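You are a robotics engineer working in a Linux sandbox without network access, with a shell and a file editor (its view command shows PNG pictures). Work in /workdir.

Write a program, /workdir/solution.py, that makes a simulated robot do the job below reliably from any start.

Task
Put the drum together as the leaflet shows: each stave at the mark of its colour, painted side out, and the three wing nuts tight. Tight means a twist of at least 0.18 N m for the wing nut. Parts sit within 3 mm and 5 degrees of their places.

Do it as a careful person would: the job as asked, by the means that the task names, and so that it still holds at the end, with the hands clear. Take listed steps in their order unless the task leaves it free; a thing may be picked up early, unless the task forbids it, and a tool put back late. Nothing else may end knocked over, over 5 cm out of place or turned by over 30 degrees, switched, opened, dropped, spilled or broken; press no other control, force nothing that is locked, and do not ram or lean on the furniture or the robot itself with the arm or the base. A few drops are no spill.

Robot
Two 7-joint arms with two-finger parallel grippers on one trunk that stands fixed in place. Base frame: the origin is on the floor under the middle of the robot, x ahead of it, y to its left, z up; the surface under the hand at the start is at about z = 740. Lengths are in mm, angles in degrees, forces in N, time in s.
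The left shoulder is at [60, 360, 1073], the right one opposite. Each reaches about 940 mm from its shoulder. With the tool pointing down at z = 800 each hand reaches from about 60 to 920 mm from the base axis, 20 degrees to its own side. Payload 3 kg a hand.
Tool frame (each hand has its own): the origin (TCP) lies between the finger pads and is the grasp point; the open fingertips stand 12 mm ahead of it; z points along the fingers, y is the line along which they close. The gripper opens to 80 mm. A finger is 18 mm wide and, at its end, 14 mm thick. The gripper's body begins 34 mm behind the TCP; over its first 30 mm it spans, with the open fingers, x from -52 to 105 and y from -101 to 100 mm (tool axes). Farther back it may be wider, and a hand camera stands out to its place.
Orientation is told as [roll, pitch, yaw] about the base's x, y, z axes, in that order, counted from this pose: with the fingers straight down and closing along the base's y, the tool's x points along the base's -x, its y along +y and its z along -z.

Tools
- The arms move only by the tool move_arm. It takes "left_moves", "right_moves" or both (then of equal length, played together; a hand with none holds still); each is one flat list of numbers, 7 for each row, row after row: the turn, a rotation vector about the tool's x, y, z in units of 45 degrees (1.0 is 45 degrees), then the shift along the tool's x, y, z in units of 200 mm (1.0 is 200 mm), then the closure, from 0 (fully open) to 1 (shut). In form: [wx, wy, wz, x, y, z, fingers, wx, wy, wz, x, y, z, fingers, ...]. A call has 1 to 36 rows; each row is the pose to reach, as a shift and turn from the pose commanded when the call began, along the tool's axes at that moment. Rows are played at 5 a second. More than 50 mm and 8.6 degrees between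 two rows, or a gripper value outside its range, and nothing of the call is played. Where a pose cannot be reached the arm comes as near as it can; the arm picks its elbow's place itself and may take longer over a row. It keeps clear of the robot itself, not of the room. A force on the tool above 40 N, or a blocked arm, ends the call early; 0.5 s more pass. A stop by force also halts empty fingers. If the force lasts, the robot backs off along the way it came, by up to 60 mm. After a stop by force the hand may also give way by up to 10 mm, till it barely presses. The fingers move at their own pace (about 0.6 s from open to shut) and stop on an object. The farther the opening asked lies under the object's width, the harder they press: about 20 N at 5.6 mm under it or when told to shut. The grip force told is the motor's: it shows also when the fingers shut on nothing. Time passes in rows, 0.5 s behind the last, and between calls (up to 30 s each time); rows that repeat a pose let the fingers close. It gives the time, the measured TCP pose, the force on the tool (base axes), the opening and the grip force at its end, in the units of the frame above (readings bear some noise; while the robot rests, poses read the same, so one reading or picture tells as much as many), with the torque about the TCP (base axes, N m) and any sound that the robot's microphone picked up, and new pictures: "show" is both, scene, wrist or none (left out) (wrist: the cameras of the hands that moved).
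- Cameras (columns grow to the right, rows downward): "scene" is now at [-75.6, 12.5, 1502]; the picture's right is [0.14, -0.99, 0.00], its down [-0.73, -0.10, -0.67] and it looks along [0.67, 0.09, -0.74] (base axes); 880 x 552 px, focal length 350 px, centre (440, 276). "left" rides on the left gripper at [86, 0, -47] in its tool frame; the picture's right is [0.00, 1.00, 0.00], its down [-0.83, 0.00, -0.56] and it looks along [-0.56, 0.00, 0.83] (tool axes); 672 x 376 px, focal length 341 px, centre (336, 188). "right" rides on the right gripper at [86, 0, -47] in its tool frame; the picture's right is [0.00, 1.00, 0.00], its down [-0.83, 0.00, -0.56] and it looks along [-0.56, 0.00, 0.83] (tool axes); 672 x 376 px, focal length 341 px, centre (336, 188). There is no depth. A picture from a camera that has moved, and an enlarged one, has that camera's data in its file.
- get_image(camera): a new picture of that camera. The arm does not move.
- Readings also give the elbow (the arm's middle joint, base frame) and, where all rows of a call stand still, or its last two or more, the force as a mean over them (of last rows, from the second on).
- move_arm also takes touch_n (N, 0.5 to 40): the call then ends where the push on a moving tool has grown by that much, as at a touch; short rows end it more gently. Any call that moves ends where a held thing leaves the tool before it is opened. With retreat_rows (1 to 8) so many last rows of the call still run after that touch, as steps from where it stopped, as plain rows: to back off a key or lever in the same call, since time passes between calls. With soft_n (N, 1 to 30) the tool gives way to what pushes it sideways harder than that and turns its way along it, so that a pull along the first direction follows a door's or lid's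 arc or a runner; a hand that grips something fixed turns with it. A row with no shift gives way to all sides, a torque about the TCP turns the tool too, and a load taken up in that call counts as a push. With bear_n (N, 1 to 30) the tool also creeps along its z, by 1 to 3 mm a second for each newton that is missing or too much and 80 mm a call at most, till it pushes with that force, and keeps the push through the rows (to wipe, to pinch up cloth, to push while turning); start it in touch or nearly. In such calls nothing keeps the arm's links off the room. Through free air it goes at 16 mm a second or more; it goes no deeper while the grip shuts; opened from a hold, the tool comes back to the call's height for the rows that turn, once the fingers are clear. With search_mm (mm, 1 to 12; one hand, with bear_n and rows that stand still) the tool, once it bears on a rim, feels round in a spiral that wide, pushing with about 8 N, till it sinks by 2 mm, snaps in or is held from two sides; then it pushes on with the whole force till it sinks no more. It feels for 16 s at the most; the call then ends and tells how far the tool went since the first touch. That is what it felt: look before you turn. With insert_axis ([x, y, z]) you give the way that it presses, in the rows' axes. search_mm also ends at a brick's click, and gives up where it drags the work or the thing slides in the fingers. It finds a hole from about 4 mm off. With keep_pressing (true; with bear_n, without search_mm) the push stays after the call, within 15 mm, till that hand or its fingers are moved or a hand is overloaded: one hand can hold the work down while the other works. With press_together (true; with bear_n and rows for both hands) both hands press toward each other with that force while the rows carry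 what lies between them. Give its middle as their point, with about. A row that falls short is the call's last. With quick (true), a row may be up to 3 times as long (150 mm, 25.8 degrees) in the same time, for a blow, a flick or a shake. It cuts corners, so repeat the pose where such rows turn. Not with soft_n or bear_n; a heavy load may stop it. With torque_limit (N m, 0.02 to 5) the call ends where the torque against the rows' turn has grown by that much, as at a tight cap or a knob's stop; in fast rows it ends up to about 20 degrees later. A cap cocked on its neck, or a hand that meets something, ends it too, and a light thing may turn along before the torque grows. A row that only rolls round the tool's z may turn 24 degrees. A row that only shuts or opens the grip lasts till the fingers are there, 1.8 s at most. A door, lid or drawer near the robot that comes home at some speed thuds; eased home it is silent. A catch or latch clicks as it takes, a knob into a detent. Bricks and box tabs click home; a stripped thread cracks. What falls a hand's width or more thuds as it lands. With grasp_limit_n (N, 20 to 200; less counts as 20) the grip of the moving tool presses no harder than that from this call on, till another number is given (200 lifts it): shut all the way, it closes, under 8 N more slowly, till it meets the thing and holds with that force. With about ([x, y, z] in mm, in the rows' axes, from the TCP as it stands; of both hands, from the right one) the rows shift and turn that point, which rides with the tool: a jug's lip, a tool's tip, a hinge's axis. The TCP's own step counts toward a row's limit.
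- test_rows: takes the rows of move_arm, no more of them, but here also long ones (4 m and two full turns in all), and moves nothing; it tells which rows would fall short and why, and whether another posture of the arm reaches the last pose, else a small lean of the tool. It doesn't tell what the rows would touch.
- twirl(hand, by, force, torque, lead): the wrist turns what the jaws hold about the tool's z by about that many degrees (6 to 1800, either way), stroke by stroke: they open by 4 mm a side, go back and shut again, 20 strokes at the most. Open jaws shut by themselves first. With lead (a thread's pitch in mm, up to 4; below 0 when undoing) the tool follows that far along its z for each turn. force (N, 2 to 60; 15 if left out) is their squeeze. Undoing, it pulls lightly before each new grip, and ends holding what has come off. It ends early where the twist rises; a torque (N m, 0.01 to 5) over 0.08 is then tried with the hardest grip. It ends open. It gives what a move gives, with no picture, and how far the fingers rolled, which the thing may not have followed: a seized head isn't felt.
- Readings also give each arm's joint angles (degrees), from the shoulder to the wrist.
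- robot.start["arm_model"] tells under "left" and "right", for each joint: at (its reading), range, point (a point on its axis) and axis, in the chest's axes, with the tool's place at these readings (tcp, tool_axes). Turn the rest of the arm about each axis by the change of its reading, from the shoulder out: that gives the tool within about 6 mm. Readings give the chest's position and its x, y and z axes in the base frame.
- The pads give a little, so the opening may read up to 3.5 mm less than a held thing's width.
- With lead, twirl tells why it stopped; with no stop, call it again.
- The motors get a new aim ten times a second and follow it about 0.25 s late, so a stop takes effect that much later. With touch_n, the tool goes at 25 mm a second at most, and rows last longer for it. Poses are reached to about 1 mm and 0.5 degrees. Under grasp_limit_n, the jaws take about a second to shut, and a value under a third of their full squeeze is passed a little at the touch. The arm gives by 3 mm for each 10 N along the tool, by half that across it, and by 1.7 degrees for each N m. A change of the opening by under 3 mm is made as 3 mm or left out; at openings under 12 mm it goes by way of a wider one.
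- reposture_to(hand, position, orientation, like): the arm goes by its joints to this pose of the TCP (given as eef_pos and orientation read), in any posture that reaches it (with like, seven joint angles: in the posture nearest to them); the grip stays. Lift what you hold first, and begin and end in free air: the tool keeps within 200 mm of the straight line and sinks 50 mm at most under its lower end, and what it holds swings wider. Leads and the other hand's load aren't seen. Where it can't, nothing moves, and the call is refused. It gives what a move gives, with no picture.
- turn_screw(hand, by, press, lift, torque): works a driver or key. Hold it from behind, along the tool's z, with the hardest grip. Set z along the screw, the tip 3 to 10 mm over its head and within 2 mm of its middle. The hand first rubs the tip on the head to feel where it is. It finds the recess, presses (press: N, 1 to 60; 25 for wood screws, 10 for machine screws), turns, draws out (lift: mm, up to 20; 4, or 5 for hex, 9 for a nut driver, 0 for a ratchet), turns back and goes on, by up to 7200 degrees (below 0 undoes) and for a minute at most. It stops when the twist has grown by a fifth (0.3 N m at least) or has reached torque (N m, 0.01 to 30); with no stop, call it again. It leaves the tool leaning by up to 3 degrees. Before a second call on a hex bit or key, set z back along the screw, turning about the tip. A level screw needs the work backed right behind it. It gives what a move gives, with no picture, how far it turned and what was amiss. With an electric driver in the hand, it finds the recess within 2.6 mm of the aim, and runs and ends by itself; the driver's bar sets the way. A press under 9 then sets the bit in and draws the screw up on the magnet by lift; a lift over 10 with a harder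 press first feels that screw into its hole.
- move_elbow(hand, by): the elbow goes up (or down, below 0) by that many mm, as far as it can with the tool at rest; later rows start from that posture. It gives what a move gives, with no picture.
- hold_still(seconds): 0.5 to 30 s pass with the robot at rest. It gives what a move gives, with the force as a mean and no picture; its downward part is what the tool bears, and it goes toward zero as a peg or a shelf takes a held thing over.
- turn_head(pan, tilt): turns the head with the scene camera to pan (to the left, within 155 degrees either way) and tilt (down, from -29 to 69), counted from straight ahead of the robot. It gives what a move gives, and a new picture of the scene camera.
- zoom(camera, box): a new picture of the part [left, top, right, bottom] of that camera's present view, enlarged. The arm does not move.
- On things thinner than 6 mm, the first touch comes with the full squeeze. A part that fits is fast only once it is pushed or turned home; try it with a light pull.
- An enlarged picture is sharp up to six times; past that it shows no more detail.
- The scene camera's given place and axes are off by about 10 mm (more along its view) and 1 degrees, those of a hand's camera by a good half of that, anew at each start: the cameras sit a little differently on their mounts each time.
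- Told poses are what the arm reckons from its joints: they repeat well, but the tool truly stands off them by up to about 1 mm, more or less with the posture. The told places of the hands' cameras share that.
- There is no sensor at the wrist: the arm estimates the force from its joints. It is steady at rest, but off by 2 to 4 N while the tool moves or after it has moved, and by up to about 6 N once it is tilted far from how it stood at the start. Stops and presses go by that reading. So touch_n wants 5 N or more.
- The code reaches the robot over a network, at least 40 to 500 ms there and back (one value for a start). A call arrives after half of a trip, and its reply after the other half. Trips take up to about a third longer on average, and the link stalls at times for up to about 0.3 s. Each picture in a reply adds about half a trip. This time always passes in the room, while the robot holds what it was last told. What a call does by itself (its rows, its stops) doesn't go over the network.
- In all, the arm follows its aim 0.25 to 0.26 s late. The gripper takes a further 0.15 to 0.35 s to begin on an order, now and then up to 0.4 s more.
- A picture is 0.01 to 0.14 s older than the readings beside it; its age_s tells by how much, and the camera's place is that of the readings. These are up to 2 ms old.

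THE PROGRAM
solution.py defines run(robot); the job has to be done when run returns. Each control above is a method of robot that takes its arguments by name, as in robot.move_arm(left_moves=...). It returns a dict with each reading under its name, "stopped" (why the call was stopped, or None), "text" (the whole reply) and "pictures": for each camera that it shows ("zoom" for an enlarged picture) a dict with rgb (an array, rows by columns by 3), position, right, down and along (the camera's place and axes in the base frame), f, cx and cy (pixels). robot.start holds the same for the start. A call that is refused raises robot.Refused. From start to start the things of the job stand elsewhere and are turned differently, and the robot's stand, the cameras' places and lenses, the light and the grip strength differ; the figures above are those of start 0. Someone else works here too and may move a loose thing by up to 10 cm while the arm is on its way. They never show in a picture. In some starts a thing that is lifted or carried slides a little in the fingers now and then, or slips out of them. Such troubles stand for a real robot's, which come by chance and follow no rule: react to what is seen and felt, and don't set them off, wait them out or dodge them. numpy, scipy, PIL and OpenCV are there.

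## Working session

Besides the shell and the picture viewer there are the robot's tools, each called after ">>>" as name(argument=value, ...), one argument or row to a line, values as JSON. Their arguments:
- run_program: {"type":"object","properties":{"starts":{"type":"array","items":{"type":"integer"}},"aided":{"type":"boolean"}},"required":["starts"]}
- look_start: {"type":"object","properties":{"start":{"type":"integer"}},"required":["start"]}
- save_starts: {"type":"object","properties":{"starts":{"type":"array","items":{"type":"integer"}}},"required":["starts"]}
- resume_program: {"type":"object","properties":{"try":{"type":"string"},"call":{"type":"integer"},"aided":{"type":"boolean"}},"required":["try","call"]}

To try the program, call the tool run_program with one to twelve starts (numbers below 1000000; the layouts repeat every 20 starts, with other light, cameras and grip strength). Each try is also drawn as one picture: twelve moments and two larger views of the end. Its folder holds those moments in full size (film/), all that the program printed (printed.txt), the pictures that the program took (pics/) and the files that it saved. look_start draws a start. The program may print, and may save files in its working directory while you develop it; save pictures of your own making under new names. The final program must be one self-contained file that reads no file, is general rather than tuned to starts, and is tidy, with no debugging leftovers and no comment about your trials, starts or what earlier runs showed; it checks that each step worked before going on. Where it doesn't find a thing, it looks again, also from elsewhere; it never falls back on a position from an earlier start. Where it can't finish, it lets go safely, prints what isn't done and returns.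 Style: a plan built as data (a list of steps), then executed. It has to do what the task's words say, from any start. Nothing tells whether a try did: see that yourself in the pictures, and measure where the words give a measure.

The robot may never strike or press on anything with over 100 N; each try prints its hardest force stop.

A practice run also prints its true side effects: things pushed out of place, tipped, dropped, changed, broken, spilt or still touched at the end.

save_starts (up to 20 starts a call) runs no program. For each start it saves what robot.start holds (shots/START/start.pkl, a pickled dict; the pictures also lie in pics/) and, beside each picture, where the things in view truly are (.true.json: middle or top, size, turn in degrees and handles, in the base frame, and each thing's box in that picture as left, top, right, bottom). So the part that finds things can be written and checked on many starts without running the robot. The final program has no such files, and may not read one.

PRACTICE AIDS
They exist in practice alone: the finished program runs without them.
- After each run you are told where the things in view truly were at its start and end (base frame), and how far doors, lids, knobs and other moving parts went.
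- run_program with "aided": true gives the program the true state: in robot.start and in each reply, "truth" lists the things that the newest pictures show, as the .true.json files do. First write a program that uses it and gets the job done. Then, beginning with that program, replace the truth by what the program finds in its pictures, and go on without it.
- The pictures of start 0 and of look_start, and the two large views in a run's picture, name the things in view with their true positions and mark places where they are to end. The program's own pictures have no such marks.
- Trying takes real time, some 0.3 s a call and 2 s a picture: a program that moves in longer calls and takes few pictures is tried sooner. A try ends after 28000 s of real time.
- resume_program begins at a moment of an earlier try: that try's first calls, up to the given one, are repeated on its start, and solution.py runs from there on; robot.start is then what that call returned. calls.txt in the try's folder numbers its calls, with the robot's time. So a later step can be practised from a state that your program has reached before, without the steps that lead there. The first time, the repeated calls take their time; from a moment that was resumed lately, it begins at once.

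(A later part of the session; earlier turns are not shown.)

```bash
cd /workdir && cat src/h_work.py
```

```text
# ---------------------------------------------------------------- the work

FULL_TWIST, DRAG = 0.55, 1.5
NUT_SEAT, NUT_START = 191.0, 196.0
OVER_NUT = pose(15.5 * Z, FINGERS_DOWN)
ANY_WAY = span(180, 15)[1:]


class Step:
    """One line of the plan: an action of the worker's, and for a part its seat, a pose in the base's frame.

    entry is how far above the seat the part first meets what takes it, above how far it is held to be
    aimed, and short how far it may be let go. turns are the turns about its axis that leave it
    the same, and lean is how far the tool may lean meanwhile.
    """

    def __init__(self, action, kind, seat=None, entry=0.0, above=50.0, short=0.0, turns=(0,), lean=20.0, colour=None):
        self.action, self.kind, self.colour = action, kind, colour
        self.seat, self.entry, self.above, self.short, self.turns, self.lean = seat, entry, above, short, turns, lean
        self.part, self.done = None, False

    @property
    def name(self):
        return f"{self.colour} {self.kind}" if self.colour else self.kind

    def fits(self, part, base):
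        """Whether the part is in this step's seat. A nut may be anywhere on its thread."""
        local = inv(base.pose @ self.seat) @ part.pose
        off = middle_of(part, local) - part.shape.cloud.mean(0)
        if self.kind == "nut":
            off[2] -= np.clip(off[2], NUT_SEAT - NUT_START, 0)
        upright = abs(local[2, 2]) if self.kind == "buffer" else local[2, 2]
        turned = min(abs(wrap(heading(local[:, 0]) - a)) for a in self.turns)
        return part.name == self.name and norm(off) < 3.5 and upright > 0.995 and turned < 8


def make_plan(marks):
    """The leaflet's steps, in its order. marks are the colours at the base's nine slots."""
    slots = [spin(Z, 20 + 40 * k - 90) @ shift(0, SLOT_RADIUS + 0.15, BASE_HEIGHT + STAVE_LENGTH) for k in range(9)]
    rods = [polar(ROD_RADIUS, 120 * k) for k in range(3)]
    return [
        *(Step("place", "stave", slot, entry=TENON, above=154, lean=42, colour=colour)
          for colour in ("red", "white", "blue") for slot, mark in zip(slots, marks) if mark == colour),
        Step("place", "ring", shift(z=140), entry=6.4, above=34, turns=ANY_WAY),
        Step("place", "head", shift(z=154), entry=7, above=34, turns=ANY_WAY),
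        Step("place", "hoop", shift(z=163), entry=24, above=50, short=6, turns=(0, 120, 240)),
        *(Step("place", "buffer", pose(rod + 179 * Z), entry=21, above=46, turns=ANY_WAY, lean=28) for rod in rods),
        *(Step("place", "nut", pose(rod + NUT_START * Z), entry=4, above=30, turns=ANY_WAY, lean=3) for rod in rods),
        Step("run_down", "running down of the nuts"),
        Step("tighten", "tightening of the nuts"),
    ]


class Worker:
    def __init__(self, robot):
        self.rig = Rig(robot)
        self.bench = Bench(self.rig)
        self.planner = Planner(self.rig, self.bench)
        self.router = Router(self.planner)
        self.plan, self.origin, self.idle = [], None, {hand: [] for hand in HANDS}

    # ---- looking

    def prepare(self):
        """Finds the base, sets the three cameras right on it, finds the parts and makes the plan."""
        rig, bench = self.rig, self.bench
        for hand in HANDS:
            start = rig.tool(hand)
            rig.move(hand, raised(start, max(1100 - start[2, 3], 0)), self.planner.parking(hand), step=45)
        wide, overview = rig.look_wide(), bench.overview()
        if find_base(overview, bench.base) < SHOWS["base"]:
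            raise Trouble("the base is not in sight")
        seen_base = bench.base.pose
        bench.base.pose = level(raised(seen_base, TABLE - seen_base[2, 3]))
        for hand in "right", "left":
            self.planner.call_up(hand)
            target, views = at(bench.base.pose) + BASE_HEIGHT * Z, []
            for yaw, aside, opening in (-45, -90, 80), (-20, 110, 30), (45, 90, 55), (20, -110, 15):
                axes = downward(heading(target - rig.arms[hand].points[0]) + yaw)
                rig.move(hand, pose(target - axes @ apply(CAMERA, [aside, 0, 345]), axes), opening=opening)
                views.append(rig.look(hand))
            bench.calibrate(hand, views)
        bench.take_stock(wide, overview, seen_base)
        self.plan = make_plan(bench.marks)

    def look_round(self, spot):
        """Pictures of a spot from two sides, by the nearer hand."""
        rig, views = self.rig, []
        hand = min(HANDS, key=lambda h: norm(rig.arms[h].points[0] - spot))
        self.planner.call_up(hand)
        for yaw in -65, 65:
            axes = downward(heading(spot - rig.arms[hand].points[0]) + yaw)
            tool = pose(spot - axes @ apply(CAMERA, (self.bench.floor + 350 - spot[2]) * Z), axes)
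            with contextlib.suppress(Trouble):
                self.planner.travel(hand, self.planner.drawn_in(rig.arms[hand], tool), 80)
                views.append(rig.look(hand))
        return views

    def survey(self):
        """Looks at all things anew, seeks those that are not where they were, and notes which steps still hold."""
        bench = self.bench
        self.clear_hands()
        overview = bench.overview()
        bench.track_base(overview)
        bench.track_rack(overview)
        likely = [middle_of(p)[:2] for p in bench.missing() if norm(middle_of(p)[:2]) > 200][:1] + [at(bench.base.pose)[:2]]
        for k, spot in enumerate(likely + list(grid([480, 720], [-280, 20, 320]))):
            if k >= len(likely) and not bench.missing():
                break
            views = [overview] + self.look_round(np.r_[spot, bench.floor + 40])
            bench.review(views, [p for p in bench.parts if not p.covered])
            bench.find_missing(views, spot + [[-230], [230]])
            if k == len(likely) - 1:
                bench.find_missing([overview])
        for step in self.plan:
            if step.action == "place" and not (step.part and step.part.covered):
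                step.part = next((p for p in bench.bodies if step.fits(p, bench.base)), None)
                step.done = step.part is not None
        for part in bench.parts:
            part.placed = any(step.part is part for step in self.plan)

    def sight(self, hand, part):
        """Measures the base and the held part in one pair of pictures."""
        rig, bench = self.rig, self.bench
        load = apply(rig.where(part), part.shape.cloud)
        close, scene = rig.look(hand), rig.look_at(np.concatenate([bench.drum_outline(), load]))
        bench.track_base(scene, close)
        bench.track_held([close, scene], part)

    # ---- taking and leaving

    def pick(self, move):
        """Takes the part. Tells whether it was where the move was planned for."""
        rig, bench, planner = self.rig, self.bench, self.planner
        hand, part, planned = move.hand, move.part, move.part.pose
        planner.call_up(hand)
        planner.travel(hand, backed(planned @ move.grasp.tool, 38), move.grasp.opening)
        bench.relocate(rig.look(hand), part)
        if displacement(part, planned) > 7:
            return False
        grasp = min(planner.grasps(part), key=lambda g: np.abs((g.tool - move.grasp.tool)[:3] * [30, 30, 30, 1]).sum())
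        tool = part.pose @ grasp.tool
        rig.move(hand, backed(tool, 26))
        if rig.feel_way(hand, tool, 4) > 2.5:
            rig.move(hand, backed(tool, 38))
            raise Trouble(f"something is in the way of the fingers at the {part.name}")
        if grasp.flush:
            rig.feel_way(hand, raised(tool, -4), 1, 5)
        if abs(rig.set_fingers(hand, 0) - grasp.width) > (0.35 * grasp.width if grasp.rough else 3):
            rig.set_fingers(hand, grasp.opening)
            rig.move(hand, backed(tool, 38))
            raise Trouble(f"the fingers missed the {part.name}")
        self.origin = part.pose
        self.take(hand, part, grasp)
        if rig.feel_way(hand, raised(rig.tool(hand), 24), 5, 10) > 4:
            rig.feel_way(hand, tool)
            self.let_go(hand, grasp.opening)
            raise Trouble(f"the {part.name} does not come away")
        return True

    def take(self, hand, part, grasp):
        self.rig.take(hand, part)
        part.pose = shift(y=-(part.pose @ grasp.tool)[1, 3]) @ part.pose

    def let_go(self, hand, opening):
        self.rig.release(hand)
        self.rig.set_fingers(hand, opening)
        self.rig.move(hand, backed(self.rig.tool(hand), 38), step=12)

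    def put_down(self, hand, part, goal, opening):
        rig = self.rig
        self.planner.travel(hand, raised(goal @ inv(part.pose), 25))
        self.bench.track_held([rig.look(hand)], part)
        rig.feel_way(hand, raised(goal @ inv(part.pose), 7), 4)
        rig.feel_way(hand, raised(goal @ inv(part.pose), -3), 1, 5)
        rig.move(hand, raised(rig.tool(hand), 1))
        self.let_go(hand, opening)
        part.pose = self.router.settled(part, goal)

    def clear_hands(self):
        """Puts back what the hands hold, and parks them."""
        for hand, part in self.rig.held.items():
            if part:
                grasp = Grasp(inv(part.pose), min(self.rig.opening(hand) + 14, 80), self.rig.opening(hand))
                move = self.router.racking(part, hand, grasp)
                try:
                    self.put_down(hand, part, move.goal if move else self.origin, grasp.opening)
                except Trouble:
                    if part.hand:
                        self.rig.feel_way(hand, raised(self.rig.tool(hand), -300), 5)
                        self.let_go(hand, grasp.opening)
                    part.known = False
        for hand in sorted(HANDS, key=lambda h: -self.rig.tool(h)[2, 3]):
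            self.planner.park(hand)

    def hand_over(self, giver, part, grasp):
        rig, bench, taker = self.rig, self.bench, other(giver)
        self.planner.travel(giver, self.router.meeting(giver, inv(part.pose)) @ inv(part.pose))
        bench.track_held([rig.look(giver)], part)
        rig.move(taker, backed(rig.where(part) @ grasp.tool, 150), backed(rig.where(part) @ grasp.tool, 38), opening=grasp.opening)
        bench.track_held([rig.look(taker)], part)
        tool = rig.where(part) @ grasp.tool
        if rig.feel_way(taker, tool, 4) > 3 or abs(rig.set_fingers(taker, 0) - grasp.width) > 3:
            rig.set_fingers(taker, grasp.opening)
            rig.move(taker, backed(tool, 150))
            raise Trouble(f"the {taker} hand missed the {part.name}")
        rig.release(giver)
        self.take(taker, part, grasp)
        rig.set_fingers(giver, 66)
        rig.move(giver, backed(rig.tool(giver), 120), step=15)
        self.planner.park(giver)

    # ---- the steps

    def insert(self, hand, part, step, seat):
        """Brings the held part over its seat and lowers it in, trying round about where it meets an edge."""
        rig, bench = self.rig, self.bench
        outward = seat[:3, 1] * 6 if step.kind == "stave" else np.zeros(3)

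        def aim(rise, aside=np.zeros(3)):
            return raised(bench.base.pose @ pose(aside) @ seat @ inv(part.pose), rise)

        for _ in range(3):
            self.planner.travel(hand, aim(step.above, outward))
            self.sight(hand, part)
            if norm((at(aim(step.above, outward)) - at(rig.tool(hand)))[:2]) < 12:
                break
        rig.move(hand, aim(step.above - 8, outward))
        points = part.shape.cloud[abs(part.shape.cloud[:, 2] - part.shape.cloud[:, 2].min()) < 1]
        for nudge in [(0, 0), (0, 0), *polar(0.9, [0, 180, 90, 270])[:, :2], *polar(1.7, span(180, 45)[1:])[:, :2]]:
            if rig.feel_way(hand, aim(step.entry + 9, outward), 5) > 4:
                raise Trouble(f"the {part.name} met something on its way down")
            self.sight(hand, part)
            aside = seat[:3, :2] @ nudge
            rig.settle(hand, aim(step.entry + 3, aside), apply(part.pose, points))
            rig.feel_way(hand, raised(rig.tool(hand), -7), 1)
            proud = (rig.tool(hand) - aim(0))[2, 3]
            if proud < step.entry - 2:
                rig.feel_way(hand, raised(rig.tool(hand), -proud - 4), 2, 9)
                proud = (rig.tool(hand) - aim(0))[2, 3]
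            if proud < step.short + 2.9:
                return
            rig.move(hand, raised(rig.tool(hand), step.entry + 8 - proud), step=6)
        raise Trouble(f"the {part.name} does not go in")

    def place(self, step):
        """Brings a part for the step one move nearer to its seat."""
        bench, move = self.bench, self.router.first_move(step)
        hand, part, grasp, seat = move.hand, move.part, move.grasp, inv(bench.base.pose) @ move.goal
        if not self.pick(move):
            return
        if not move.seats:
            self.put_down(hand, part, move.goal, grasp.opening)
            if part.kind == "stave" and (grasp.rough or displacement(part, move.goal) > 5):
                self.survey()
            return
        if move.second:
            self.hand_over(hand, part, move.second)
            hand, grasp = other(hand), move.second
        self.insert(hand, part, step, seat)
        if step.kind == "nut":
            self.start_nut(hand, part, seat)
        else:
            self.let_go(hand, grasp.width + 10)
            part.pose = bench.base.pose @ seat
        step.part, step.done, part.placed = part, True, True
        self.check_seat(hand, part)
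        for earlier in self.plan[:self.plan.index(step)]:
            earlier.part.covered |= earlier.kind != step.kind

    def check_seat(self, hand, part):
        close = self.rig.look(hand)
        if part.kind == "nut" or not self.bench.seated([close], part):
            self.bench.track_base(self.rig.look_at(self.bench.drum_outline()), close)
            if not self.bench.seated([close], part):
                raise Trouble(f"the {part.name} does not sit right")

    # ---- the nuts

    def start_nut(self, hand, nut, seat):
        """Turns the nut, which sits on the rod's tip, onto the thread and leaves it."""
        turned, _ = self.rig.roll(hand, 250, 12, bear_n=5)
        self.rig.release(hand)
        nut.pose = pose(at(self.bench.base.pose @ seat) - PITCH * turned / 360 * Z, level(nut.pose)[:3, :3])
        self.rig.set_fingers(hand, WINGS_OPEN)
        self.leave_nut(hand, nut)

    def grip_barrel(self, hand, nut):
        """Takes the nut by its barrel, with the wings between the fingers, which drive them where the barrel slips.

        Returns how far the wrist can turn from there.
        """
        rig, arm = self.rig, self.rig.arms[hand]
        tool = min(nut.pose @ spin(Z, [68, 248]) @ OVER_NUT, key=lambda t: abs(arm.wrist(t) - 55))
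        if abs(arm.wrist(tool) - arm.wrist(rig.tool(hand))) > 10:
            rig.roll(hand, arm.wrist(rig.tool(hand)) - arm.wrist(tool), 22)
        rig.move(hand, tool)
        if not 13 < rig.set_fingers(hand, 0) < 30:
            rig.set_fingers(hand, WINGS_OPEN)
            raise Trouble("the fingers missed a nut's barrel")
        return 150 + arm.wrist(tool)

    def stroke(self, hand, nut, by, each):
        """Turns the gripped nut on. Tells whether the twist stopped the hand."""
        turned, stopped = self.rig.roll(hand, by, each, torque_limit=FULL_TWIST)
        sinks = np.clip(nut.pose[2, 3] - self.bench.floor - NUT_SEAT, 0, PITCH * turned / 360)
        nut.pose = raised(nut.pose, -sinks) @ spin(Z, -turned)
        return stopped

    def slack(self, nut):
        """How far the nut can be turned before it may meet its buffer."""
        return 360 * (nut.pose[2, 3] - self.bench.floor - NUT_SEAT - 0.3) / PITCH

    def pull_tight(self, hand, nut):
        """Turns the nut bit by bit till the wrist bears the full twist or the whole drum turns along.

        The drum takes well over the twist that is asked to be turned on the table. Returns the nut's own turn, or None.
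        """
        rig, bench = self.rig, self.bench
        turned, room, unseen, drag, twists = 0, 0, 0, 0, [0.2, 0.2]
        while drag < DRAG and min(twists[-3:]) < FULL_TWIST and turned < 1200:
            if room < 20:
                rig.set_fingers(hand, WINGS_OPEN)
                self.idle[hand].append(rig.moment(hand)[2])
                room = self.grip_barrel(hand, nut)
                bench.track_drag(nut, unseen)
                unseen = 0
            by = np.interp(max(twists[-2:]), [0.1, 0.2, 0.35], [20, 10, 5])
            stopped = self.stroke(hand, nut, by, 4)
            twists.append(max(rig.moment(hand)[2] - np.median(self.idle[hand]), 0.2 * stopped))
            turned, room, unseen = turned + by, room - by, unseen + by
            if max(twists[-2:]) > 0.1:
                drag, unseen = bench.track_drag(nut, unseen), 0
        rig.set_fingers(hand, WINGS_OPEN)
        return turned - drag if turned < 1200 else None

    def reach_nut(self, nut):
        """Brings the open fingers of the handier hand round the wings of a nut on its rod. Returns that hand."""
        rig, planner = self.rig, self.planner
        ways = [(planner.strain(hand, tool, WINGS_OPEN, nut) + planner.parked(hand), hand, tool)
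                for hand in HANDS for tool in nut.pose @ spin(Z, [0, 180]) @ OVER_NUT]
        _, hand, tool = min(ways, key=lambda w: w[0])
        grasp = inv(nut.pose) @ tool
        planner.call_up(hand)
        planner.travel(hand, backed(tool, 42), WINGS_OPEN)
        self.idle[hand].append(rig.moment(hand)[2])
        self.check_seat(hand, nut)
        rig.move(hand, backed(nut.pose @ grasp, 28))
        if rig.feel_way(hand, nut.pose @ grasp, 4) > 3:
            raise Trouble("something is in the way of the fingers at a nut")
        return hand

    def leave_nut(self, hand, nut):
        """Lifts the open fingers off, and turns the hand so that its camera faces the wings."""
        rig, wrist = self.rig, self.rig.arms[hand].wrist
        tools = [t for t in nut.pose @ spin(Z, [0, 180]) @ OVER_NUT if abs(wrist(t)) < 150]
        tool = min(tools, key=lambda t: abs(wrist(t) - wrist(rig.tool(hand))))
        rig.move(hand, backed(rig.tool(hand), 20), backed(tool, 42))
        self.idle[hand].append(rig.moment(hand)[2])

    def nuts(self):
        return [step.part for step in self.plan if step.kind == "nut"]

    def run_down(self, step):
        """Turns each nut down till it nearly meets its buffer, so that the hoop stays level."""
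        for nut in reversed(self.nuts()):
            if self.slack(nut) > 30:
                hand, stopped = self.reach_nut(nut), False
                while self.slack(nut) > 30 and not stopped:
                    stopped = self.stroke(hand, nut, min(self.slack(nut), self.grip_barrel(hand, nut)), 20)
                    self.rig.set_fingers(hand, WINGS_OPEN)
                self.leave_nut(hand, nut)
        step.done = True

    def tighten(self, step):
        """Goes round the nuts till one has been pulled tight and the other two are found tight after it."""
        firm = 0
        for nut in self.nuts() * 4:
            hand = self.reach_nut(nut)
            turned = self.pull_tight(hand, nut)
            self.leave_nut(hand, nut)
            firm = 0 if turned is None else firm + 1 if turned < 60 else 1
            if firm == 3:
                step.done = True
                return
        raise Trouble("the nuts do not get tight")

    # ---- the whole job

    def do(self, step):
        for _ in range(8):
            getattr(self, step.action)(step)
            if step.done:
                return
        raise Trouble(f"the {step.name} does not get to its place")

    def carry_out(self):
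        """Works through the plan. After a trouble it looks anew, till that has been in vain too often."""
        furthest = in_vain = 0
        for attempt in range(20):
            try:
                if attempt:
                    self.survey()
                for step in self.plan:
                    if not step.done:
                        self.do(step)
                return
            except Trouble as trouble:
                print(trouble)
            done = sum(step.done for step in self.plan)
            furthest, in_vain = max(furthest, done), 1 if done > furthest else in_vain + 1
            if in_vain > 5:
                return


def run(robot):
    worker = Worker(robot)
    worker.prepare()
    worker.carry_out()
    worker.clear_hands()
    print("not done:", [step.name for step in worker.plan if not step.done])
```

```bash
cd /workdir && cat hooks.py build.py rp.py dv.py ed.py lq.py
```

```text
# ======== development hooks
import pickle as _pk, zlib as _z, time as _t, traceback as _tb, base64 as _b64, io as _io
np.set_printoptions(precision=2,suppress=True,linewidth=200)
_LOG=open('log.txt','w') if not globals().get('OFFLINE') else __import__('sys').stdout
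np.set_printoptions(legacy='1.25')
def say(*a): print(*a,file=_LOG,flush=True)
def _six(T): return np.r_[at(T),turn_of(T)]
def _strip(o):
    if isinstance(o,dict): return {k:(('crc',_z.crc32(np.ascontiguousarray(v).tobytes())) if k=='rgb' else _strip(v)) for k,v in o.items()}
    return o
class _Rec:
    def __init__(s,robot): s.robot=robot; s.start=robot.start; s.Refused=robot.Refused; s.n=FIRST; s.f=open('calls.pkl','wb'); _pk.dump(dict(_strip(robot.start),first=FIRST),s.f)
    def __getattr__(s,name):
        def call(**k):
            s.n+=1
            try: r=getattr(s.robot,name)(**k)
            except s.robot.Refused as e:
                _pk.dump((name,k,str(e)),s.f); s.f.flush(); say('#',s.n,name,'REFUSED',e); raise
            _pk.dump((name,k,_strip(r)),s.f); s.f.flush()
            if name=='move_arm':
                h='left' if 'left_moves' in k else 'right'
                ex=[x for x in r['text'].split('\n') if not any(q in x for q in('clock','_eef_pos','_orientation','_contact_f','_moment','_gripper_','_joint an','_elbow','chest ','head pan','joints allow'))]
                say('  #',s.n,h[0],len(k[h+'_moves'])//7,{a:b for a,b in k.items() if 'moves' not in a} or '','t',r['clock'],r[h+'_eef_pos'],r[h+'_orientation'],'F',r[h+'_contact_force'],'M',r[h+'_moment'],'w',r[h+'_gripper_width'],r[h+'_gripper_force'],ex or '')
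            return r
        return call
_SHAPES={k:v for k,v in globals().items() if isinstance(v,Shape)}
_CLS={k:v for k,v in globals().items() if isinstance(v,type)}
class _P(_pk.Pickler):
    def persistent_id(s,o):
        if isinstance(o,Shape):
            for k,v in _SHAPES.items():
                if v is o: return 'S'+k
        if isinstance(o,type) and _CLS.get(o.__name__) is o and o.__name__ not in('cKDTree','Rotation'): return 'C'+o.__name__
        if hasattr(o,'Refused') and not isinstance(o,type): return 'R'
def _dump(w):
    w.bench.crowd=(None,None,None); w.rig.wide=dict(w.rig.wide); rgb=w.rig.wide['rgb']; w.rig.wide['rgb']=np.shape(rgb)
    rd=w.rig.reading; w.rig.reading={k:v for k,v in rd.items() if k not in('pictures','truth')}
    f=_io.BytesIO(); _P(f).dump(w); w.rig.wide['rgb']=rgb; return _z.compress(f.getvalue())
def _undump(data,robot):
    class U(_pk.Unpickler):
        def persistent_load(s,k): return robot if k=='R' else (_SHAPES if k[0]=='S' else _CLS)[k[1:]]
    w=U(_io.BytesIO(_z.decompress(data))).load(); w.rig.wide['rgb']=np.zeros(w.rig.wide['rgb'],np.uint8); return w
def _wrap(cls,name,after=None,before=None):
    f=getattr(cls,name)
    def g(s,*a,**k):
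        pre=before(s,*a,**k) if before else None; t=_t.process_time()
        r=f(s,*a,**k)
        if after: say(' ',name,*after(s,r,pre,*a,**k),'(%.1fs)'%(_t.process_time()-t))
        return r
    setattr(cls,name,g)
def _before_do(s,step):
    i=s.plan.index(step); n=getattr(s.rig.robot,'n',0); say('== step',i,step.name,'call',n,'t',s.rig.reading['clock'])
    if not globals().get('OFFLINE'): open('state_%02d_%04d.bin'%(i,n),'wb').write(_dump(s))
    if i>=STOP: raise SystemExit
_wrap(Worker,'do',before=_before_do)
def _before_survey(s):
    n=getattr(s.rig.robot,'n',0); say('== survey call',n,'t',s.rig.reading['clock'])
    if not globals().get('OFFLINE'): s.surveying=True; open('state_99_%04d.bin'%n,'wb').write(_dump(s)); s.surveying=False
_wrap(Worker,'survey',lambda s,r,p:(''.join('+' if x.done else '-' for x in s.plan),[b.name for b in s.bench.missing()]),_before_survey)
_wrap(Router,'first_move',lambda s,r,p,*a:(r.part.name,_six(r.part.pose).round(),round(r.cost,2),r.hand,'grasp',_six(r.grasp.tool@spin(Y,180)).round(),'seat' if r.seats else ('stage',_six(r.goal).round().tolist()),'PASS' if r.second else ''))
_wrap(Bench,'calibrate',lambda s,r,p,h,v:(h,_six(s.rig.mounts[h].pose),'base',_six(s.base.pose),[round(support([x],s.base,[]),2) for x in v],[round(support([x],x.fingers[HANDS.index(h)],[]),2) for x in v]))
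_wrap(Bench,'take_stock',lambda s,r,p,*a:(_six(s.rig.mounts['scene'].pose),s.marks,[(b.name,at(b.pose).round().tolist()) for b in s.bodies if b.kind!='stave']))
_wrap(Bench,'find_missing',lambda s,r,p,*a:([(b.name,_six(b.pose).round().tolist() if b.known else None) for b in p],),lambda s,*a:[b for b in s.parts if not b.known])
_wrap(Bench,'track_base',lambda s,r,p,sc,cl=None:(_six(s.base.pose),'sup',[round(support([v],s.base,s.bodies),2) for v in(sc,cl) if v],'scene off',_six(inv(pose(middle_of(s.base)))@sc.pose@inv(sc.told@s.rig.mounts['scene'].pose)@pose(middle_of(s.base)))))
_wrap(Bench,'track_held',lambda s,r,p,v,part:(round(r,2),[round(support([x],part,s.bodies),2) for x in v],'moved',_six(part.pose@inv(p))),lambda s,v,part:part.pose)
_wrap(Bench,'spot',lambda s,r,p,v,part,*a:(part.name,round(r[0],2),'at',at(r[1]),'moved',at(r[1])-at(p),turn_of(r[1]@inv(p))),lambda s,v,part,*a:part.pose)
_wrap(Worker,'pull_tight',lambda s,r,p,h,nut,*a:(h,r,_six(nut.pose),'idle',np.median(s.idle[h]).round(2)))
_wrap(Bench,'track_drag',lambda s,r,p,*a:(round(r,2),_six(s.base.pose)))
_wrap(Bench,'track_rack',lambda s,r,p,v:(_six(s.rack.pose),_six(p)),lambda s,v:s.rack.pose)
_wrap(Bench,'review',lambda s,r,p,v,parts:([b.name for b in parts if not b.known],))
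_wrap(Bench,'identify',lambda s,r,p,v,kind,f:(kind,_six(f),'z',f[:3,2],'y',f[:3,1]))
_T=Trouble.__init__
def _ti(s,*a): _T(s,*a); say('!! TROUBLE',*a)
Trouble.__init__=_ti
_run=run
if globals().get('DROPS'):
    _play=Rig.play; _rng=None; _left={}; _count=[0]
    def _play2(s,hand,path,opening=None,**o):
        global _rng
        if _rng is None: _rng=np.random.default_rng(int(s.reading['clock']*977+s.robot.start['left_eef_pos'][0]*31+DROPS))
        part=s.held[hand]
        if part and part.kind in DROPKIND and len(path)>2 and opening is None:
            if part not in _left: _left[part]=int(_rng.integers(2,50)) if _rng.random()<DROPP else 1e9
            if _left[part]<len(path):
                k=int(_left[part]); _left[part]=1e9; aim=s.tool(hand); o.pop('touch_n',0)
                rows=[float(v) for i,f in enumerate(path[:k+2][:36]) for v in (*turn_of(inv(aim)@f)/45,*at(inv(aim)@f)/200,1.0 if i<min(k,34) else 1-(s.grip[hand]+8)/80)]
                s.ask('move_arm',**{hand+'_moves':rows}); s.closure[hand]=rows[-1]; s.release(hand).known=False
                say('INJECT',at(s.tool(hand))); raise Dropped('injected drop')
            _left[part]-=len(path)
        return _play(s,hand,path,opening,**o)
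    Rig.play=_play2
def _replan(w):
    w.__dict__.setdefault('idle',dict(left=[],right=[]))
    w.bench.__dict__.setdefault('ghosts',[]); w.__dict__.setdefault('origin',None)
    w.plan+=make_plan(w.bench.marks)[len(w.plan):]; w.router=Router(w.planner)
    for a,b in zip(w.plan,make_plan(w.bench.marks)): a.__dict__={**b.__dict__,**{k:v for k,v in a.__dict__.items() if k in('part','done')}}
    for p in w.bench.parts: p.__dict__.setdefault('covered',p.placed and p.kind!=[s.kind for s in w.plan if s.done][-1])
    for a in w.plan:
        if a.done and a.kind=='buffer': a.part.pose=w.bench.base.pose@a.seat
def run(robot):
    rec=_Rec(robot)
    try:
        if STATE:
            w=_undump(_b64.b64decode(STATE),rec); w.rig.reading=robot.start; w.router=Router(w.planner); _replan(w); exec(PATCH,dict(globals(),w=w)); w.bench.__dict__.setdefault('ghosts',[]); w.__dict__.setdefault('origin',None); getattr(w,'surveying',False) and w.survey(); w.carry_out(); w.clear_hands(); print([s.name for s in w.plan if not s.done])
        else: _run(rec)
    except SystemExit: pass
    except Exception: say(_tb.format_exc()); print(_tb.format_exc()[-120:])
    say('cpu',_t.process_time())
"""build.py [final] | [stop=N] [state=file] [patch=file]"""
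import sys,glob,base64
A=dict(a.split('=',1) if '=' in a else (a,1) for a in sys.argv[1:])
s=''.join(open(f).read() for f in sorted(glob.glob('/workdir/src/*.py')))
if 'final' not in A:
    st=base64.b64encode(open(A['state'],'rb').read()).decode() if 'state' in A else ''
    s+=f"\nFIRST={int(A['state'][-8:-4]) if 'state' in A else 0}\nDROPS={A.get('drops',0)}\nDROPP={A.get('p',1)}\nDROPKIND={A.get('kinds','stave').split(',')}\nSTOP={A.get('stop',99)}\nSTATE={st!r}\nPATCH={open(A['patch']).read() if 'patch' in A else ''!r}\n"+open('/workdir/hooks.py').read()
open('/workdir/solution.py','w').write(s); compile(s,'solution.py','exec'); print(len(s.split('\n')),'lines')
"""offline replay: from rp import *; R=Replay(run); w=R.worker(step) ..."""
OFFLINE=True; STOP=99; STATE=''; PATCH=''
exec(open('/workdir/dv.py').read())
exec(open('/workdir/hooks.py').read())
import zlib
class End(Exception): pass
class Replay:
    class Refused(Exception): pass
    def __init__(s,run):
        s.run=run if run.startswith('/') else '/workdir/runs/'+run; s.calls=[]
        with open(s.run+'/calls.pkl','rb') as f:
            s._start=pickle.load(f)
            while True:
                try: s.calls.append(pickle.load(f))
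                except Exception: break
        s.files=sorted(glob.glob(s.run+'/pics/*.png')); s.crc={}; s.n=0; s.i=0
        c=s.run+'/crc.pkl'
        if os.path.exists(c): s.crc=pickle.load(open(c,'rb'))
        else:
            for f in s.files: s.crc[zlib.crc32(np.ascontiguousarray(np.array(Image.open(f).convert('RGB'))).tobytes())]=f
            pickle.dump(s.crc,open(c,'wb'))
        s.start=s.fill(s._start); s.n=s._start.get('first',0); s.calls=[('none',{},s._start)]*s.n+s.calls
    def fill(s,o):
        if isinstance(o,dict): return {k:((np.array(Image.open(s.crc[v[1]]).convert('RGB')) if v[1] in s.crc else np.zeros((552,880,3),np.uint8)) if k=='rgb' else s.fill(v)) for k,v in o.items()}
        return o
    def __getattr__(s,name):
        if name.startswith('_'): raise AttributeError(name)
        def call(**k):
            if s.n>=len(s.calls): raise End('no more calls')
            nm,kk,r=s.calls[s.n]
            if nm!=name: raise End(f'call {s.n+1} differs: {nm} vs {name}')
            s.n+=1
            if isinstance(r,str): raise s.Refused(r)
            return s.fill(r)
        return call
    def states(s): return sorted(os.path.basename(f) for f in glob.glob(s.run+'/state_*.bin'))
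    def worker(s,name):
        f=sorted(glob.glob(s.run+f'/state_{name}*.bin'))[0]; w=_undump(open(f,'rb').read(),s); s.n=int(f[-8:-4]); _replan(w); w.rig.reading=s.reading(s.n); return w
    def reading(s,n):
        while n>0 and (isinstance(s.calls[n-1][2],str) or 'left_eef_pos' not in s.calls[n-1][2]): n-=1
        return s.calls[n-1][2] if n else s.start
    def view(s,w,n):
        """the picture of call n, with the worker's mounts"""
        nm,k,r=s.calls[n-1]; w.rig.reading=s.reading(n); r=s.fill(r); cam=list(r['pictures'])[0]
        return w.rig.view(r['pictures'][cam],'scene' if cam=='zoom' else cam)
    def mosaic(s,w,n):
        """the overview whose first tile is call n"""
        tiles=[]; m=n
        while m<=len(s.calls) and s.calls[m-1][0]=='zoom' and abs(np.diff(s.calls[m-1][1]['box'][::2])[0]-220)<1e-6: tiles.append(s.calls[m-1]); m+=1
        ys=sorted({t[1]['box'][1] for t in tiles}); rows=[[s.fill(t[2])['pictures']['zoom'] for t in tiles if t[1]['box'][1]==y] for y in ys]
        w.rig.reading=s.reading(n)
        return w.rig.view(dict(rows[0][0],rgb=np.vstack([np.hstack([t['rgb'] for t in r]) for r in rows])),'scene')
    def list(s,a=0,b=9999):
        print(' '.join(f"{i+1}:{c[1].get('camera','')[:1].upper() if c[0]=='get_image' else 'Z'}" for i,c in enumerate(s.calls) if c[0] in('zoom','get_image') and a<=i+1<=b))
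import json, glob, time, pickle, sys, os
from PIL import Image
for _f in sorted(glob.glob('/workdir/src/*.py')): exec(compile(open(_f).read(),_f,'exec'))
import dev
from dev import load, save, mosaic_of
np.set_printoptions(precision=2,suppress=True,linewidth=170)
def overlay(v,bodies,others=(),s=2,crop=True,col=(0,255,0),pad=25,maxw=1000,fingers=False):
    pts=[]
    for b in list(bodies)+(v.fingers if fingers else []):
        e=v.showing(b,list(others)+list(bodies)); pts.append(v.project(apply(v.carrier(b)@b.pose,e[:,0])))
    pts=np.concatenate(pts); lo=np.zeros(2,int); hi=v.size
    if crop and len(pts): lo=np.maximum(pts.min(0)-pad,0).astype(int); hi=np.minimum(pts.max(0)+pad,v.size).astype(int)
    s=maxw/max(hi[0]-lo[0],(hi[1]-lo[1])*1.2)
    im=cv2.resize(v.rgb[lo[1]:hi[1],lo[0]:hi[0]],None,fx=s,fy=s,interpolation=cv2.INTER_CUBIC)
    im=(255*(im/255.)**.75).astype(np.uint8)
    for u in pts: cv2.circle(im,tuple(np.round(((u-lo)*s-.5)*16).astype(int).tolist()),18,col,-1,cv2.LINE_AA,4)
    return im
def mount(e):
    m=Mount(); m.pose=pose(e[:3],turn(e[3:6])); return m
def six(T): return np.r_[at(T),turn_of(T)]
NOM=pose([86,0,-47.2],np.column_stack([[0,1,0],[-.8274,0,-.5616],[-.5616,0,.8274]]))
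def hview(f,m,w=None):
    c=load(f); v=View(c,m); h='left' if 'left' in f else 'right'
    return View(c,m,{h:v.told@inv(NOM)},{h:w} if w is not None else None)
def tune(make,P,data,refit=None,reaches=(2,1.5,1,.7,.7,.7)):
    """data: list of (view, body, others); make(**P)->shape"""
    keys=list(P)
    for reach in reaches:
        sh=make(**P)
        for v,b,o in data: b.shape=sh
        if refit: refit()
        D=[]
        for k in keys:
            s2=make(**{**P,k:P[k]+1e-4}); D.append((s2.edges[:,0]-sh.edges[:,0])/1e-4)
        D=np.stack(D,1); idx={tuple(e[:2].ravel().round(6)):i for i,e in enumerate(sh.edges)}
        A=[];B=[];W=[]
        for v,b,o in data:
            e=v.showing(b,o)
            if not len(e): continue
            ii=[idx[tuple(x[:2].ravel().round(6))] for x in e]
            px,ac,off,w,wd=edge_candidates(v,b,e,reach)
            F=v.carrier(b)@b.pose
            J=np.stack([((v.project(apply(F,e[:,0]+1e-3*D[ii,k]))-px)*ac).sum(1)/1e-3 for k in range(len(keys))],1)
            sh_=w*np.exp(-.5*(off/(wd[:,None]*.45))**2); sh_/=sh_.sum(1,keepdims=True)+.15
            A.append(J); W.append(sh_.sum(1)); B.append((sh_*off).sum(1))
        A=np.concatenate(A);W=np.concatenate(W);B=np.concatenate(B)
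        N=A.T@(A*W[:,None])+np.eye(len(keys))*.5
        d=np.linalg.solve(N,A.T@B)
        for k,x in zip(keys,d): P[k]+=x
    print({k:round(float(x),2) for k,x in P.items()}); print('last',d.round(2))
    return P
RUNS=sorted(glob.glob('/workdir/runs/015_start*')+glob.glob('/workdir/runs/016_start*'),key=lambda r:int(r.split('start')[1]))
def truths(s):
    T={}
    for f in glob.glob(f'/workdir/shots/{s%20}/pics/*.true.json'):
        for t in json.load(open(f))['things']: T[(t['name'],tuple(t['centre']))]=t
    return list(T.values())
def sub(f,a,b,c=1):
    f=f if '.' in f else [x for x in __import__('glob').glob('/workdir/src/*.py') if x.split('/')[-1].startswith(f)][0]
    s=open(f).read(); assert a in s,(f,a); assert c==0 or s.count(a)==1,('many',a); open(f,'w').write(s.replace(a,b))
"""lq.py run [pattern-to-start] [n lines] [-a: with moves]"""
import sys,re
a=[x for x in sys.argv[1:] if x not in('-a',)]; L=open(f'/workdir/runs/{a[0]}/log.txt').read().split('\n'); pat=a[1] if len(a)>1 else ''; n=int(a[2]) if len(a)>2 else 60
i=next((k for k,l in enumerate(L) if re.search(pat,l)),len(L)); c=0
for l in L[i:]:
    if l.startswith('  #') and '-a' not in sys.argv: continue
    if '-a' not in sys.argv and re.match(r'  (track_base|track_held|find_missing \[\])',l): continue
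    l=re.sub(r"'(left|right)_mean force: \[[^\]]*\]',? ?",'',l).replace('[]','')
    l=re.sub(r"stopped in row (\d+) \(\w+ hand\): the force on the tool changed by as much as was asked[^\"']*",r'TOUCH@\1',l)
    l=re.sub(r' M \[[^\]]*\]','',l.replace("'touch_n': ",'T').replace(', ',' ')); l=re.sub(r'\s+',' ',l).replace('[ ','[').replace(' ]',']').replace('.0 ',' ').replace('.0]',']').replace('. ',' ').replace('.]',']')
    print(l.strip()[:170]); c+=1
    if c>=n: break
```

```bash
cd /workdir && cat t42.py; echo ----; cat t43.py; echo ----; cat t44.py; echo ----; cat t45.py; echo; echo ----; cat t47.py; echo ---; cat sim.py t29.py t37.py
```

```text
import re,glob,sys,numpy as np
for run in sorted(sum((glob.glob(f'runs/{p}_start*') for p in sys.argv[1:]),[])):
    L=open(run+'/log.txt').read().split('== ')
    out=[]
    for blk in L:
        m=re.match(r'step (\d+) (\w+ )?(\w+) call',blk)
        if not m or m[3]!='stave': continue
        th=re.findall(r'track_held ([\d.]+) \[([^\]]*)\] moved \[([^\]]*)\]',blk)
        if len(th)<2: continue
        tip=[]
        for q,s,mv in th:
            x=np.array(mv.split(),float); tip.append((x[0]+np.radians(x[4])*130,x[1]-np.radians(x[3])*130))
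        out.append('%d:n%d[%s]'%(int(m[1]),len(th)-1,' '.join('%.1f'%t[0] for t in tip[1:4])))
    print(run[5:],' '.join(out))
----
from rp import *
from rp import _io,_P,_undump,_SHAPES,_CLS
import rp,copy
rp._LOG=open('/dev/null','w')
def collect(run,steps=range(9)):
    R=Replay(run); out=[]
    for st in R.states():
        i=int(st[6:8])
        if i not in steps: continue
        w=R.worker(st[6:13]); b=w.bench; cur={}
        th=Bench.track_held; se=Rig.settle; fw=Rig.feel_way; ins=Worker.insert
        def spy(s,views,part):
            before=part.pose; r=th(s,views,part); cur.update(views=views,before=before,first=cur.get('first',part.pose),pose=part.pose,base=b.base.pose,hand=part.hand,part=part,others=[copy.copy(x) for x in b.bodies if x is not part]); return r
        def spy2(s,hand,goal,*a,**k):
            se(s,hand,goal,*a,**k); cur['armed']=True
        def spy3(s,hand,goal,*a,**k):
            r=fw(s,hand,goal,*a,**k)
            if cur.pop('armed',0):
                tool=s.tool(hand); seat=cur['base']@w.plan[i].seat
                proud=(inv(seat)@tool@cur['pose'])[2,3]
                out.append(dict(cur,tool=tool,seat=w.plan[i].seat,ok=proud<10,step=i,run=run))
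            return r
        Bench.track_held,Rig.settle,Rig.feel_way=spy,spy2,spy3
        try: w.place(w.plan[i])
        except (End,Trouble) as e: pass
        Bench.track_held,Rig.settle,Rig.feel_way=th,se,fw
    return out
def miss(d,pose_,base=None):
    loc=inv((d['base'] if base is None else base)@d['seat'])@d['tool']@pose_
    return np.r_[apply(loc,[0,0,-132])[:2],heading(loc[:,0])]
if __name__=='__main__':
    D=[]
    for run in sys.argv[2:]:
        for d in collect(run):
            for v in d['views']: v.fields={}; v.explained=None; v.image=None
            D.append(d)
    f=_io.BytesIO(); _P(f).dump(D); open(sys.argv[1],'wb').write(f.getvalue()); print(len(D))
----
from t43 import *
from t43 import _SHAPES,_CLS
import io
def loadD(f):
    class U(pickle.Unpickler):
        def persistent_load(s,k): return None if k=='R' else (_SHAPES if k[0]=='S' else _CLS)[k[1:]]
    return U(open(f,'rb')).load()
def fresh(d):
    for v in d['views']: v.image=cv2.GaussianBlur(np.sqrt(v.rgb.astype(np.float32)+8)*20,(0,0),0.6); v.fields={}; v.explained=None
def stale(d):
    for v in d['views']: v.image=None; v.fields={}; v.explained=None
outline=np.vstack([[[-20.9,58,0],[20.9,58,0]],polar(69,np.linspace(70.2,109.8,11))])-[0,63.5,0]
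dense=prism(outline,-120,0,0.6).where(lambda x,y,z:(z<-119.9)&(abs(x)>20.95)&(y<1.4))
ST2=STAVE+Shape(dense.edges,dense.smooth)
if __name__=='__main__':
  for f in '/tmp/d0.pk','/tmp/d1.pk':
    for d in loadD(f):
        fresh(d); close,scene=d['views']; others=d['others']
        base=[o for o in others if o.kind=='base'][0]
        res=[miss(d,d['pose'])]
        p=Body('stave',ST2,d['first'],d['hand'])
        fit([close],[p],{p:(np.eye(4),[0.7,.5,.3,1.5,1.5,1.5])},others,(2,1,.6)); res.append(miss(d,p.pose))
        e=close.showing(p,others); nb=((e[:,0,2]<-119.9)&(e[:,0,2]>-120.1)).sum()
        res.append(miss(d,d['first']))
        print(d['run'][-3:],d['step'],'OK ' if d['ok'] else '-- ',*[np.round(r[:2],1) for r in res],round(res[0][2],1),nb,flush=True); stale(d)
----
from t44 import *
ims=[];rows=[]
for f in '/tmp/d0.pk','/tmp/d1.pk':
    for d in loadD(f):
        fresh(d); close,scene=d['views']; others=d['others']
        p=Body('stave',ST2,d['pose'],d['hand'])
        if d['ok'] or d['step']==6:
            sg=np.sign((inv(d['base']@d['seat'])@d['tool'])[0,0])
            fit([close],[p],{p:(np.eye(4),[0.7,.5,.3,1.5,1.5,1.5])},others,(2,1,.6))
            if d['ok']: rows.append((sg*miss(d,d['pose'])[0],sg*miss(d,p.pose)[0],d['pose'][2,3]))
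            if d['run'][-3:] in('125','136') :
                p.pose=d['pose']
                c=close.project(apply(close.carrier(p)@p.pose,[[22*np.sign(p.pose[0,0]),-2,-120]]))[0].round().astype(int); s=6; lo=np.maximum(c-22,0)
                im=cv2.resize(close.rgb[lo[1]:lo[1]+44,lo[0]:lo[0]+44],None,fx=s,fy=s,interpolation=cv2.INTER_CUBIC); im=(255*(im/255.)**.7).astype(np.uint8)
                e=close.showing(p,others)
                for u in close.project(apply(close.carrier(p)@p.pose,e[:,0])): cv2.circle(im,tuple(np.round(((u-lo)*s-.5)*16).astype(int).tolist()),18,(0,255,0),-1,cv2.LINE_AA,4)
                cv2.putText(im,'%s:%d %s %.1f'%(d['run'][-3:],d['step'],d['ok'],sg*miss(d,d['pose'])[0]),(2,14),0,.5,(255,255,0),1); ims.append(im)
        stale(d)
rows=np.array(rows); print(rows.round(1).T); print(np.median(rows,0),rows.std(0))
ims=ims[:20]+[0*ims[0]]*(20-len(ims))
Image.fromarray(np.vstack([np.hstack(ims[i:i+5]) for i in range(0,20,5)])).save('v/a.png')

----
from rp import *
import rp
R=Replay('043_start131'); w=R.worker('99_0367'); b=w.bench; R.list(367,386)
rec=[]
fs=FINDERS['stave']
def spy(views,st,floor,others,area):
    r=fs(views,st,floor,others,area); print(len(views),np.round(area).tolist(),[(round(q,2),middle_of(st,f).round().tolist()) for q,f in r[:5]]); rec.append(views); return r
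FINDERS['stave']=spy
rp._LOG=open('/dev/null','w')
w.survey()
st=[p for p in b.parts if p.kind=='stave' and abs(p.pose[1,3]+101)<5][0]
ims=[]
true=Body('stave',STAVE,np.eye(4))
for v in rec[0][:3]:
    px=v.project(np.array([[846,293,745.]]))[0]; print(px,v.size)
    lo=np.clip(px.astype(int)-[170,120],0,v.size-[340,240]); ims.append(v.rgb[lo[1]:lo[1]+240,lo[0]:lo[0]+340])
ims2=[cv2.resize(overlay(v,[st],b.bodies,maxw=340),(340,240)) for v in rec[-1][:3]]
Image.fromarray(np.vstack([np.hstack(ims),np.hstack(ims2)])).save('v/a.png')
print([(x.kind,six(x.pose).round()) for x in b.furniture])
---
"""router-only simulation"""
from rp import *
import sys
import rp; rp._LOG=open("/dev/null","w")
def load_w(run,name='00'):
    R=Replay(run); return R,R.worker(name)
def teleport(w,upto):
    b=w.bench
    for s in w.plan[:upto]:
        if s.done: continue
        c=[p for p in b.parts if p.name==s.name and not p.placed and p.known]
        if c: p=c[0]; p.pose=b.base.pose@s.seat; p.placed=True; s.part=p
        s.done=True
def simulate(w,first=0,last=18,quiet=False):
    b=w.bench; teleport(w,first); out=[]
    for s in w.plan[first:last]:
        if s.done: continue
        n=''
        for k in range(6):
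            t=time.process_time()
            try: m=w.router.first_move(s)
            except Trouble as e: n+='X'; break
            if m.seats: m.part.pose=m.goal; m.part.placed=True; s.part=m.part; s.done=True; n+='%s%.1f'%(m.hand[0],m.cost); break
            m.part.pose=w.router.settled(m.part,m.goal); n+='%s>'%m.hand[0]+('(%ds)'%(time.process_time()-t) if time.process_time()-t>8 else '')
        out.append(n)
    return out
if __name__=='__main__':
    for run in sorted(glob.glob('runs/04[12]_start*'))[int(sys.argv[1])::2]:
        R,w=load_w(run[5:]); b=w.bench
        print(run[-3:],[x.name for x in b.missing()],[(*middle_of(p)[:2].round().astype(int).tolist(),round(p.pose[2,2])) for p in b.parts if p.kind=='nut' and p.known],' '.join(simulate(w,9)),[at(p.pose).round().tolist() for p in b.parts if not p.placed],flush=True)
from rp import *
def why(w,hand,tool,opening,part,hover=40):
    arm=w.rig.arms[hand]; b=w.bench
    cloud,tree=b.obstacles(part); gaps,low=hand_gaps(tool,opening,cloud,b.floor); j=arm.posture(tool)
    return f"{hand[0]} lean {angle(tool[:3,2],-Z):.0f} wr {arm.wrist(tool):.0f} str {arm.stretch(tool):.0f} fing {gaps[:4].min():.1f} body {gaps[4:].round()} low {low[4:].min():.0f} room {None if j is None else round(arm.gap(j,tree,b.floor))} => {w.planner.strain(hand,tool,opening,part,hover):.1f}"
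if __name__=='__main__':
    R=Replay('039_start35'); w=R.worker('13_0321'); b=w.bench; p=w.planner; r=w.router
    for x in b.parts:
        if x.kind in('buffer','nut'): print(x.kind,six(x.pose),x.known,x.placed, x.known and not x.placed and len(p.picks(x)))
    R=Replay('039_start26'); print(R.states()); w=R.worker('02_'+R.states()[4][-8:-4]); b=w.bench; p=w.planner; r=w.router
    st=[x for x in b.parts if x.name=='red stave' and not x.placed][0]; print(six(st.pose),st.pose[:3,:3])
    for g in p.grasps(st)[14:]:
        for h in HANDS: print(at(g.tool).round(),g.tool[2,0].round(1),why(w,h,st.pose@g.tool,g.opening,st))
    R=Replay('039_start25'); w=R.worker('00'); n=[i+1 for i,c in enumerate(R.calls) if c[0]=='zoom'][0]; ov=R.mosaic(w,n)
    u=ov.project([913,-276,748]).astype(int); print(u,ov.size); Image.fromarray(cv2.resize(ov.rgb[max(u[1]-150,0):u[1]+150,u[0]-250:u[0]+250],None,fx=1.6,fy=1.6)).save('v/a.png')
from sim import *
def show(w,m):
    return (m.part.name,round(m.cost,1),m.hand,'grasp',at(m.grasp.tool).round(),m.grasp.tool[:3,2].round(1),'rough' if m.grasp.rough else '','PASS' if m.second else 'seat' if m.seats else ('stage',at(m.goal).round().tolist(),round(m.goal[2,2],2)))
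def chain(w):
    s=next(s for s in w.plan if not s.done)
    for k in range(4):
        t=time.process_time()
        try: m=w.router.first_move(s)
        except Trouble as e: print('   X',e,round(time.process_time()-t)); return
        print('  ',*show(w,m),round(time.process_time()-t))
        if m.seats: return
        m.part.pose=w.router.settled(m.part,m.goal)
if __name__=='__main__':
    for run,kind in (('041_start105','nut'),('042_start111','nut'),('042_start115','nut'),('042_start116','buffer')):
        R,w=load_w(run); b=w.bench
        part=max((p for p in b.parts if p.kind==kind),key=lambda p:p.pose[0,3]); b.parts.remove(part); b.parts.append(part); teleport(w,17 if kind=='nut' else 14)
        print(run); chain(w)
    for run in '039_start21','039_start26','038_start7':
        R=Replay(run); st=[x for x in R.states() if x[6:8]!='99'][-1]; w=R.worker(st[6:-4]); print(run,st,[six(p.pose).round() for p in w.bench.parts if p.kind=='stave' and not p.placed and not w.bench.in_rack(p)]); chain(w)
```

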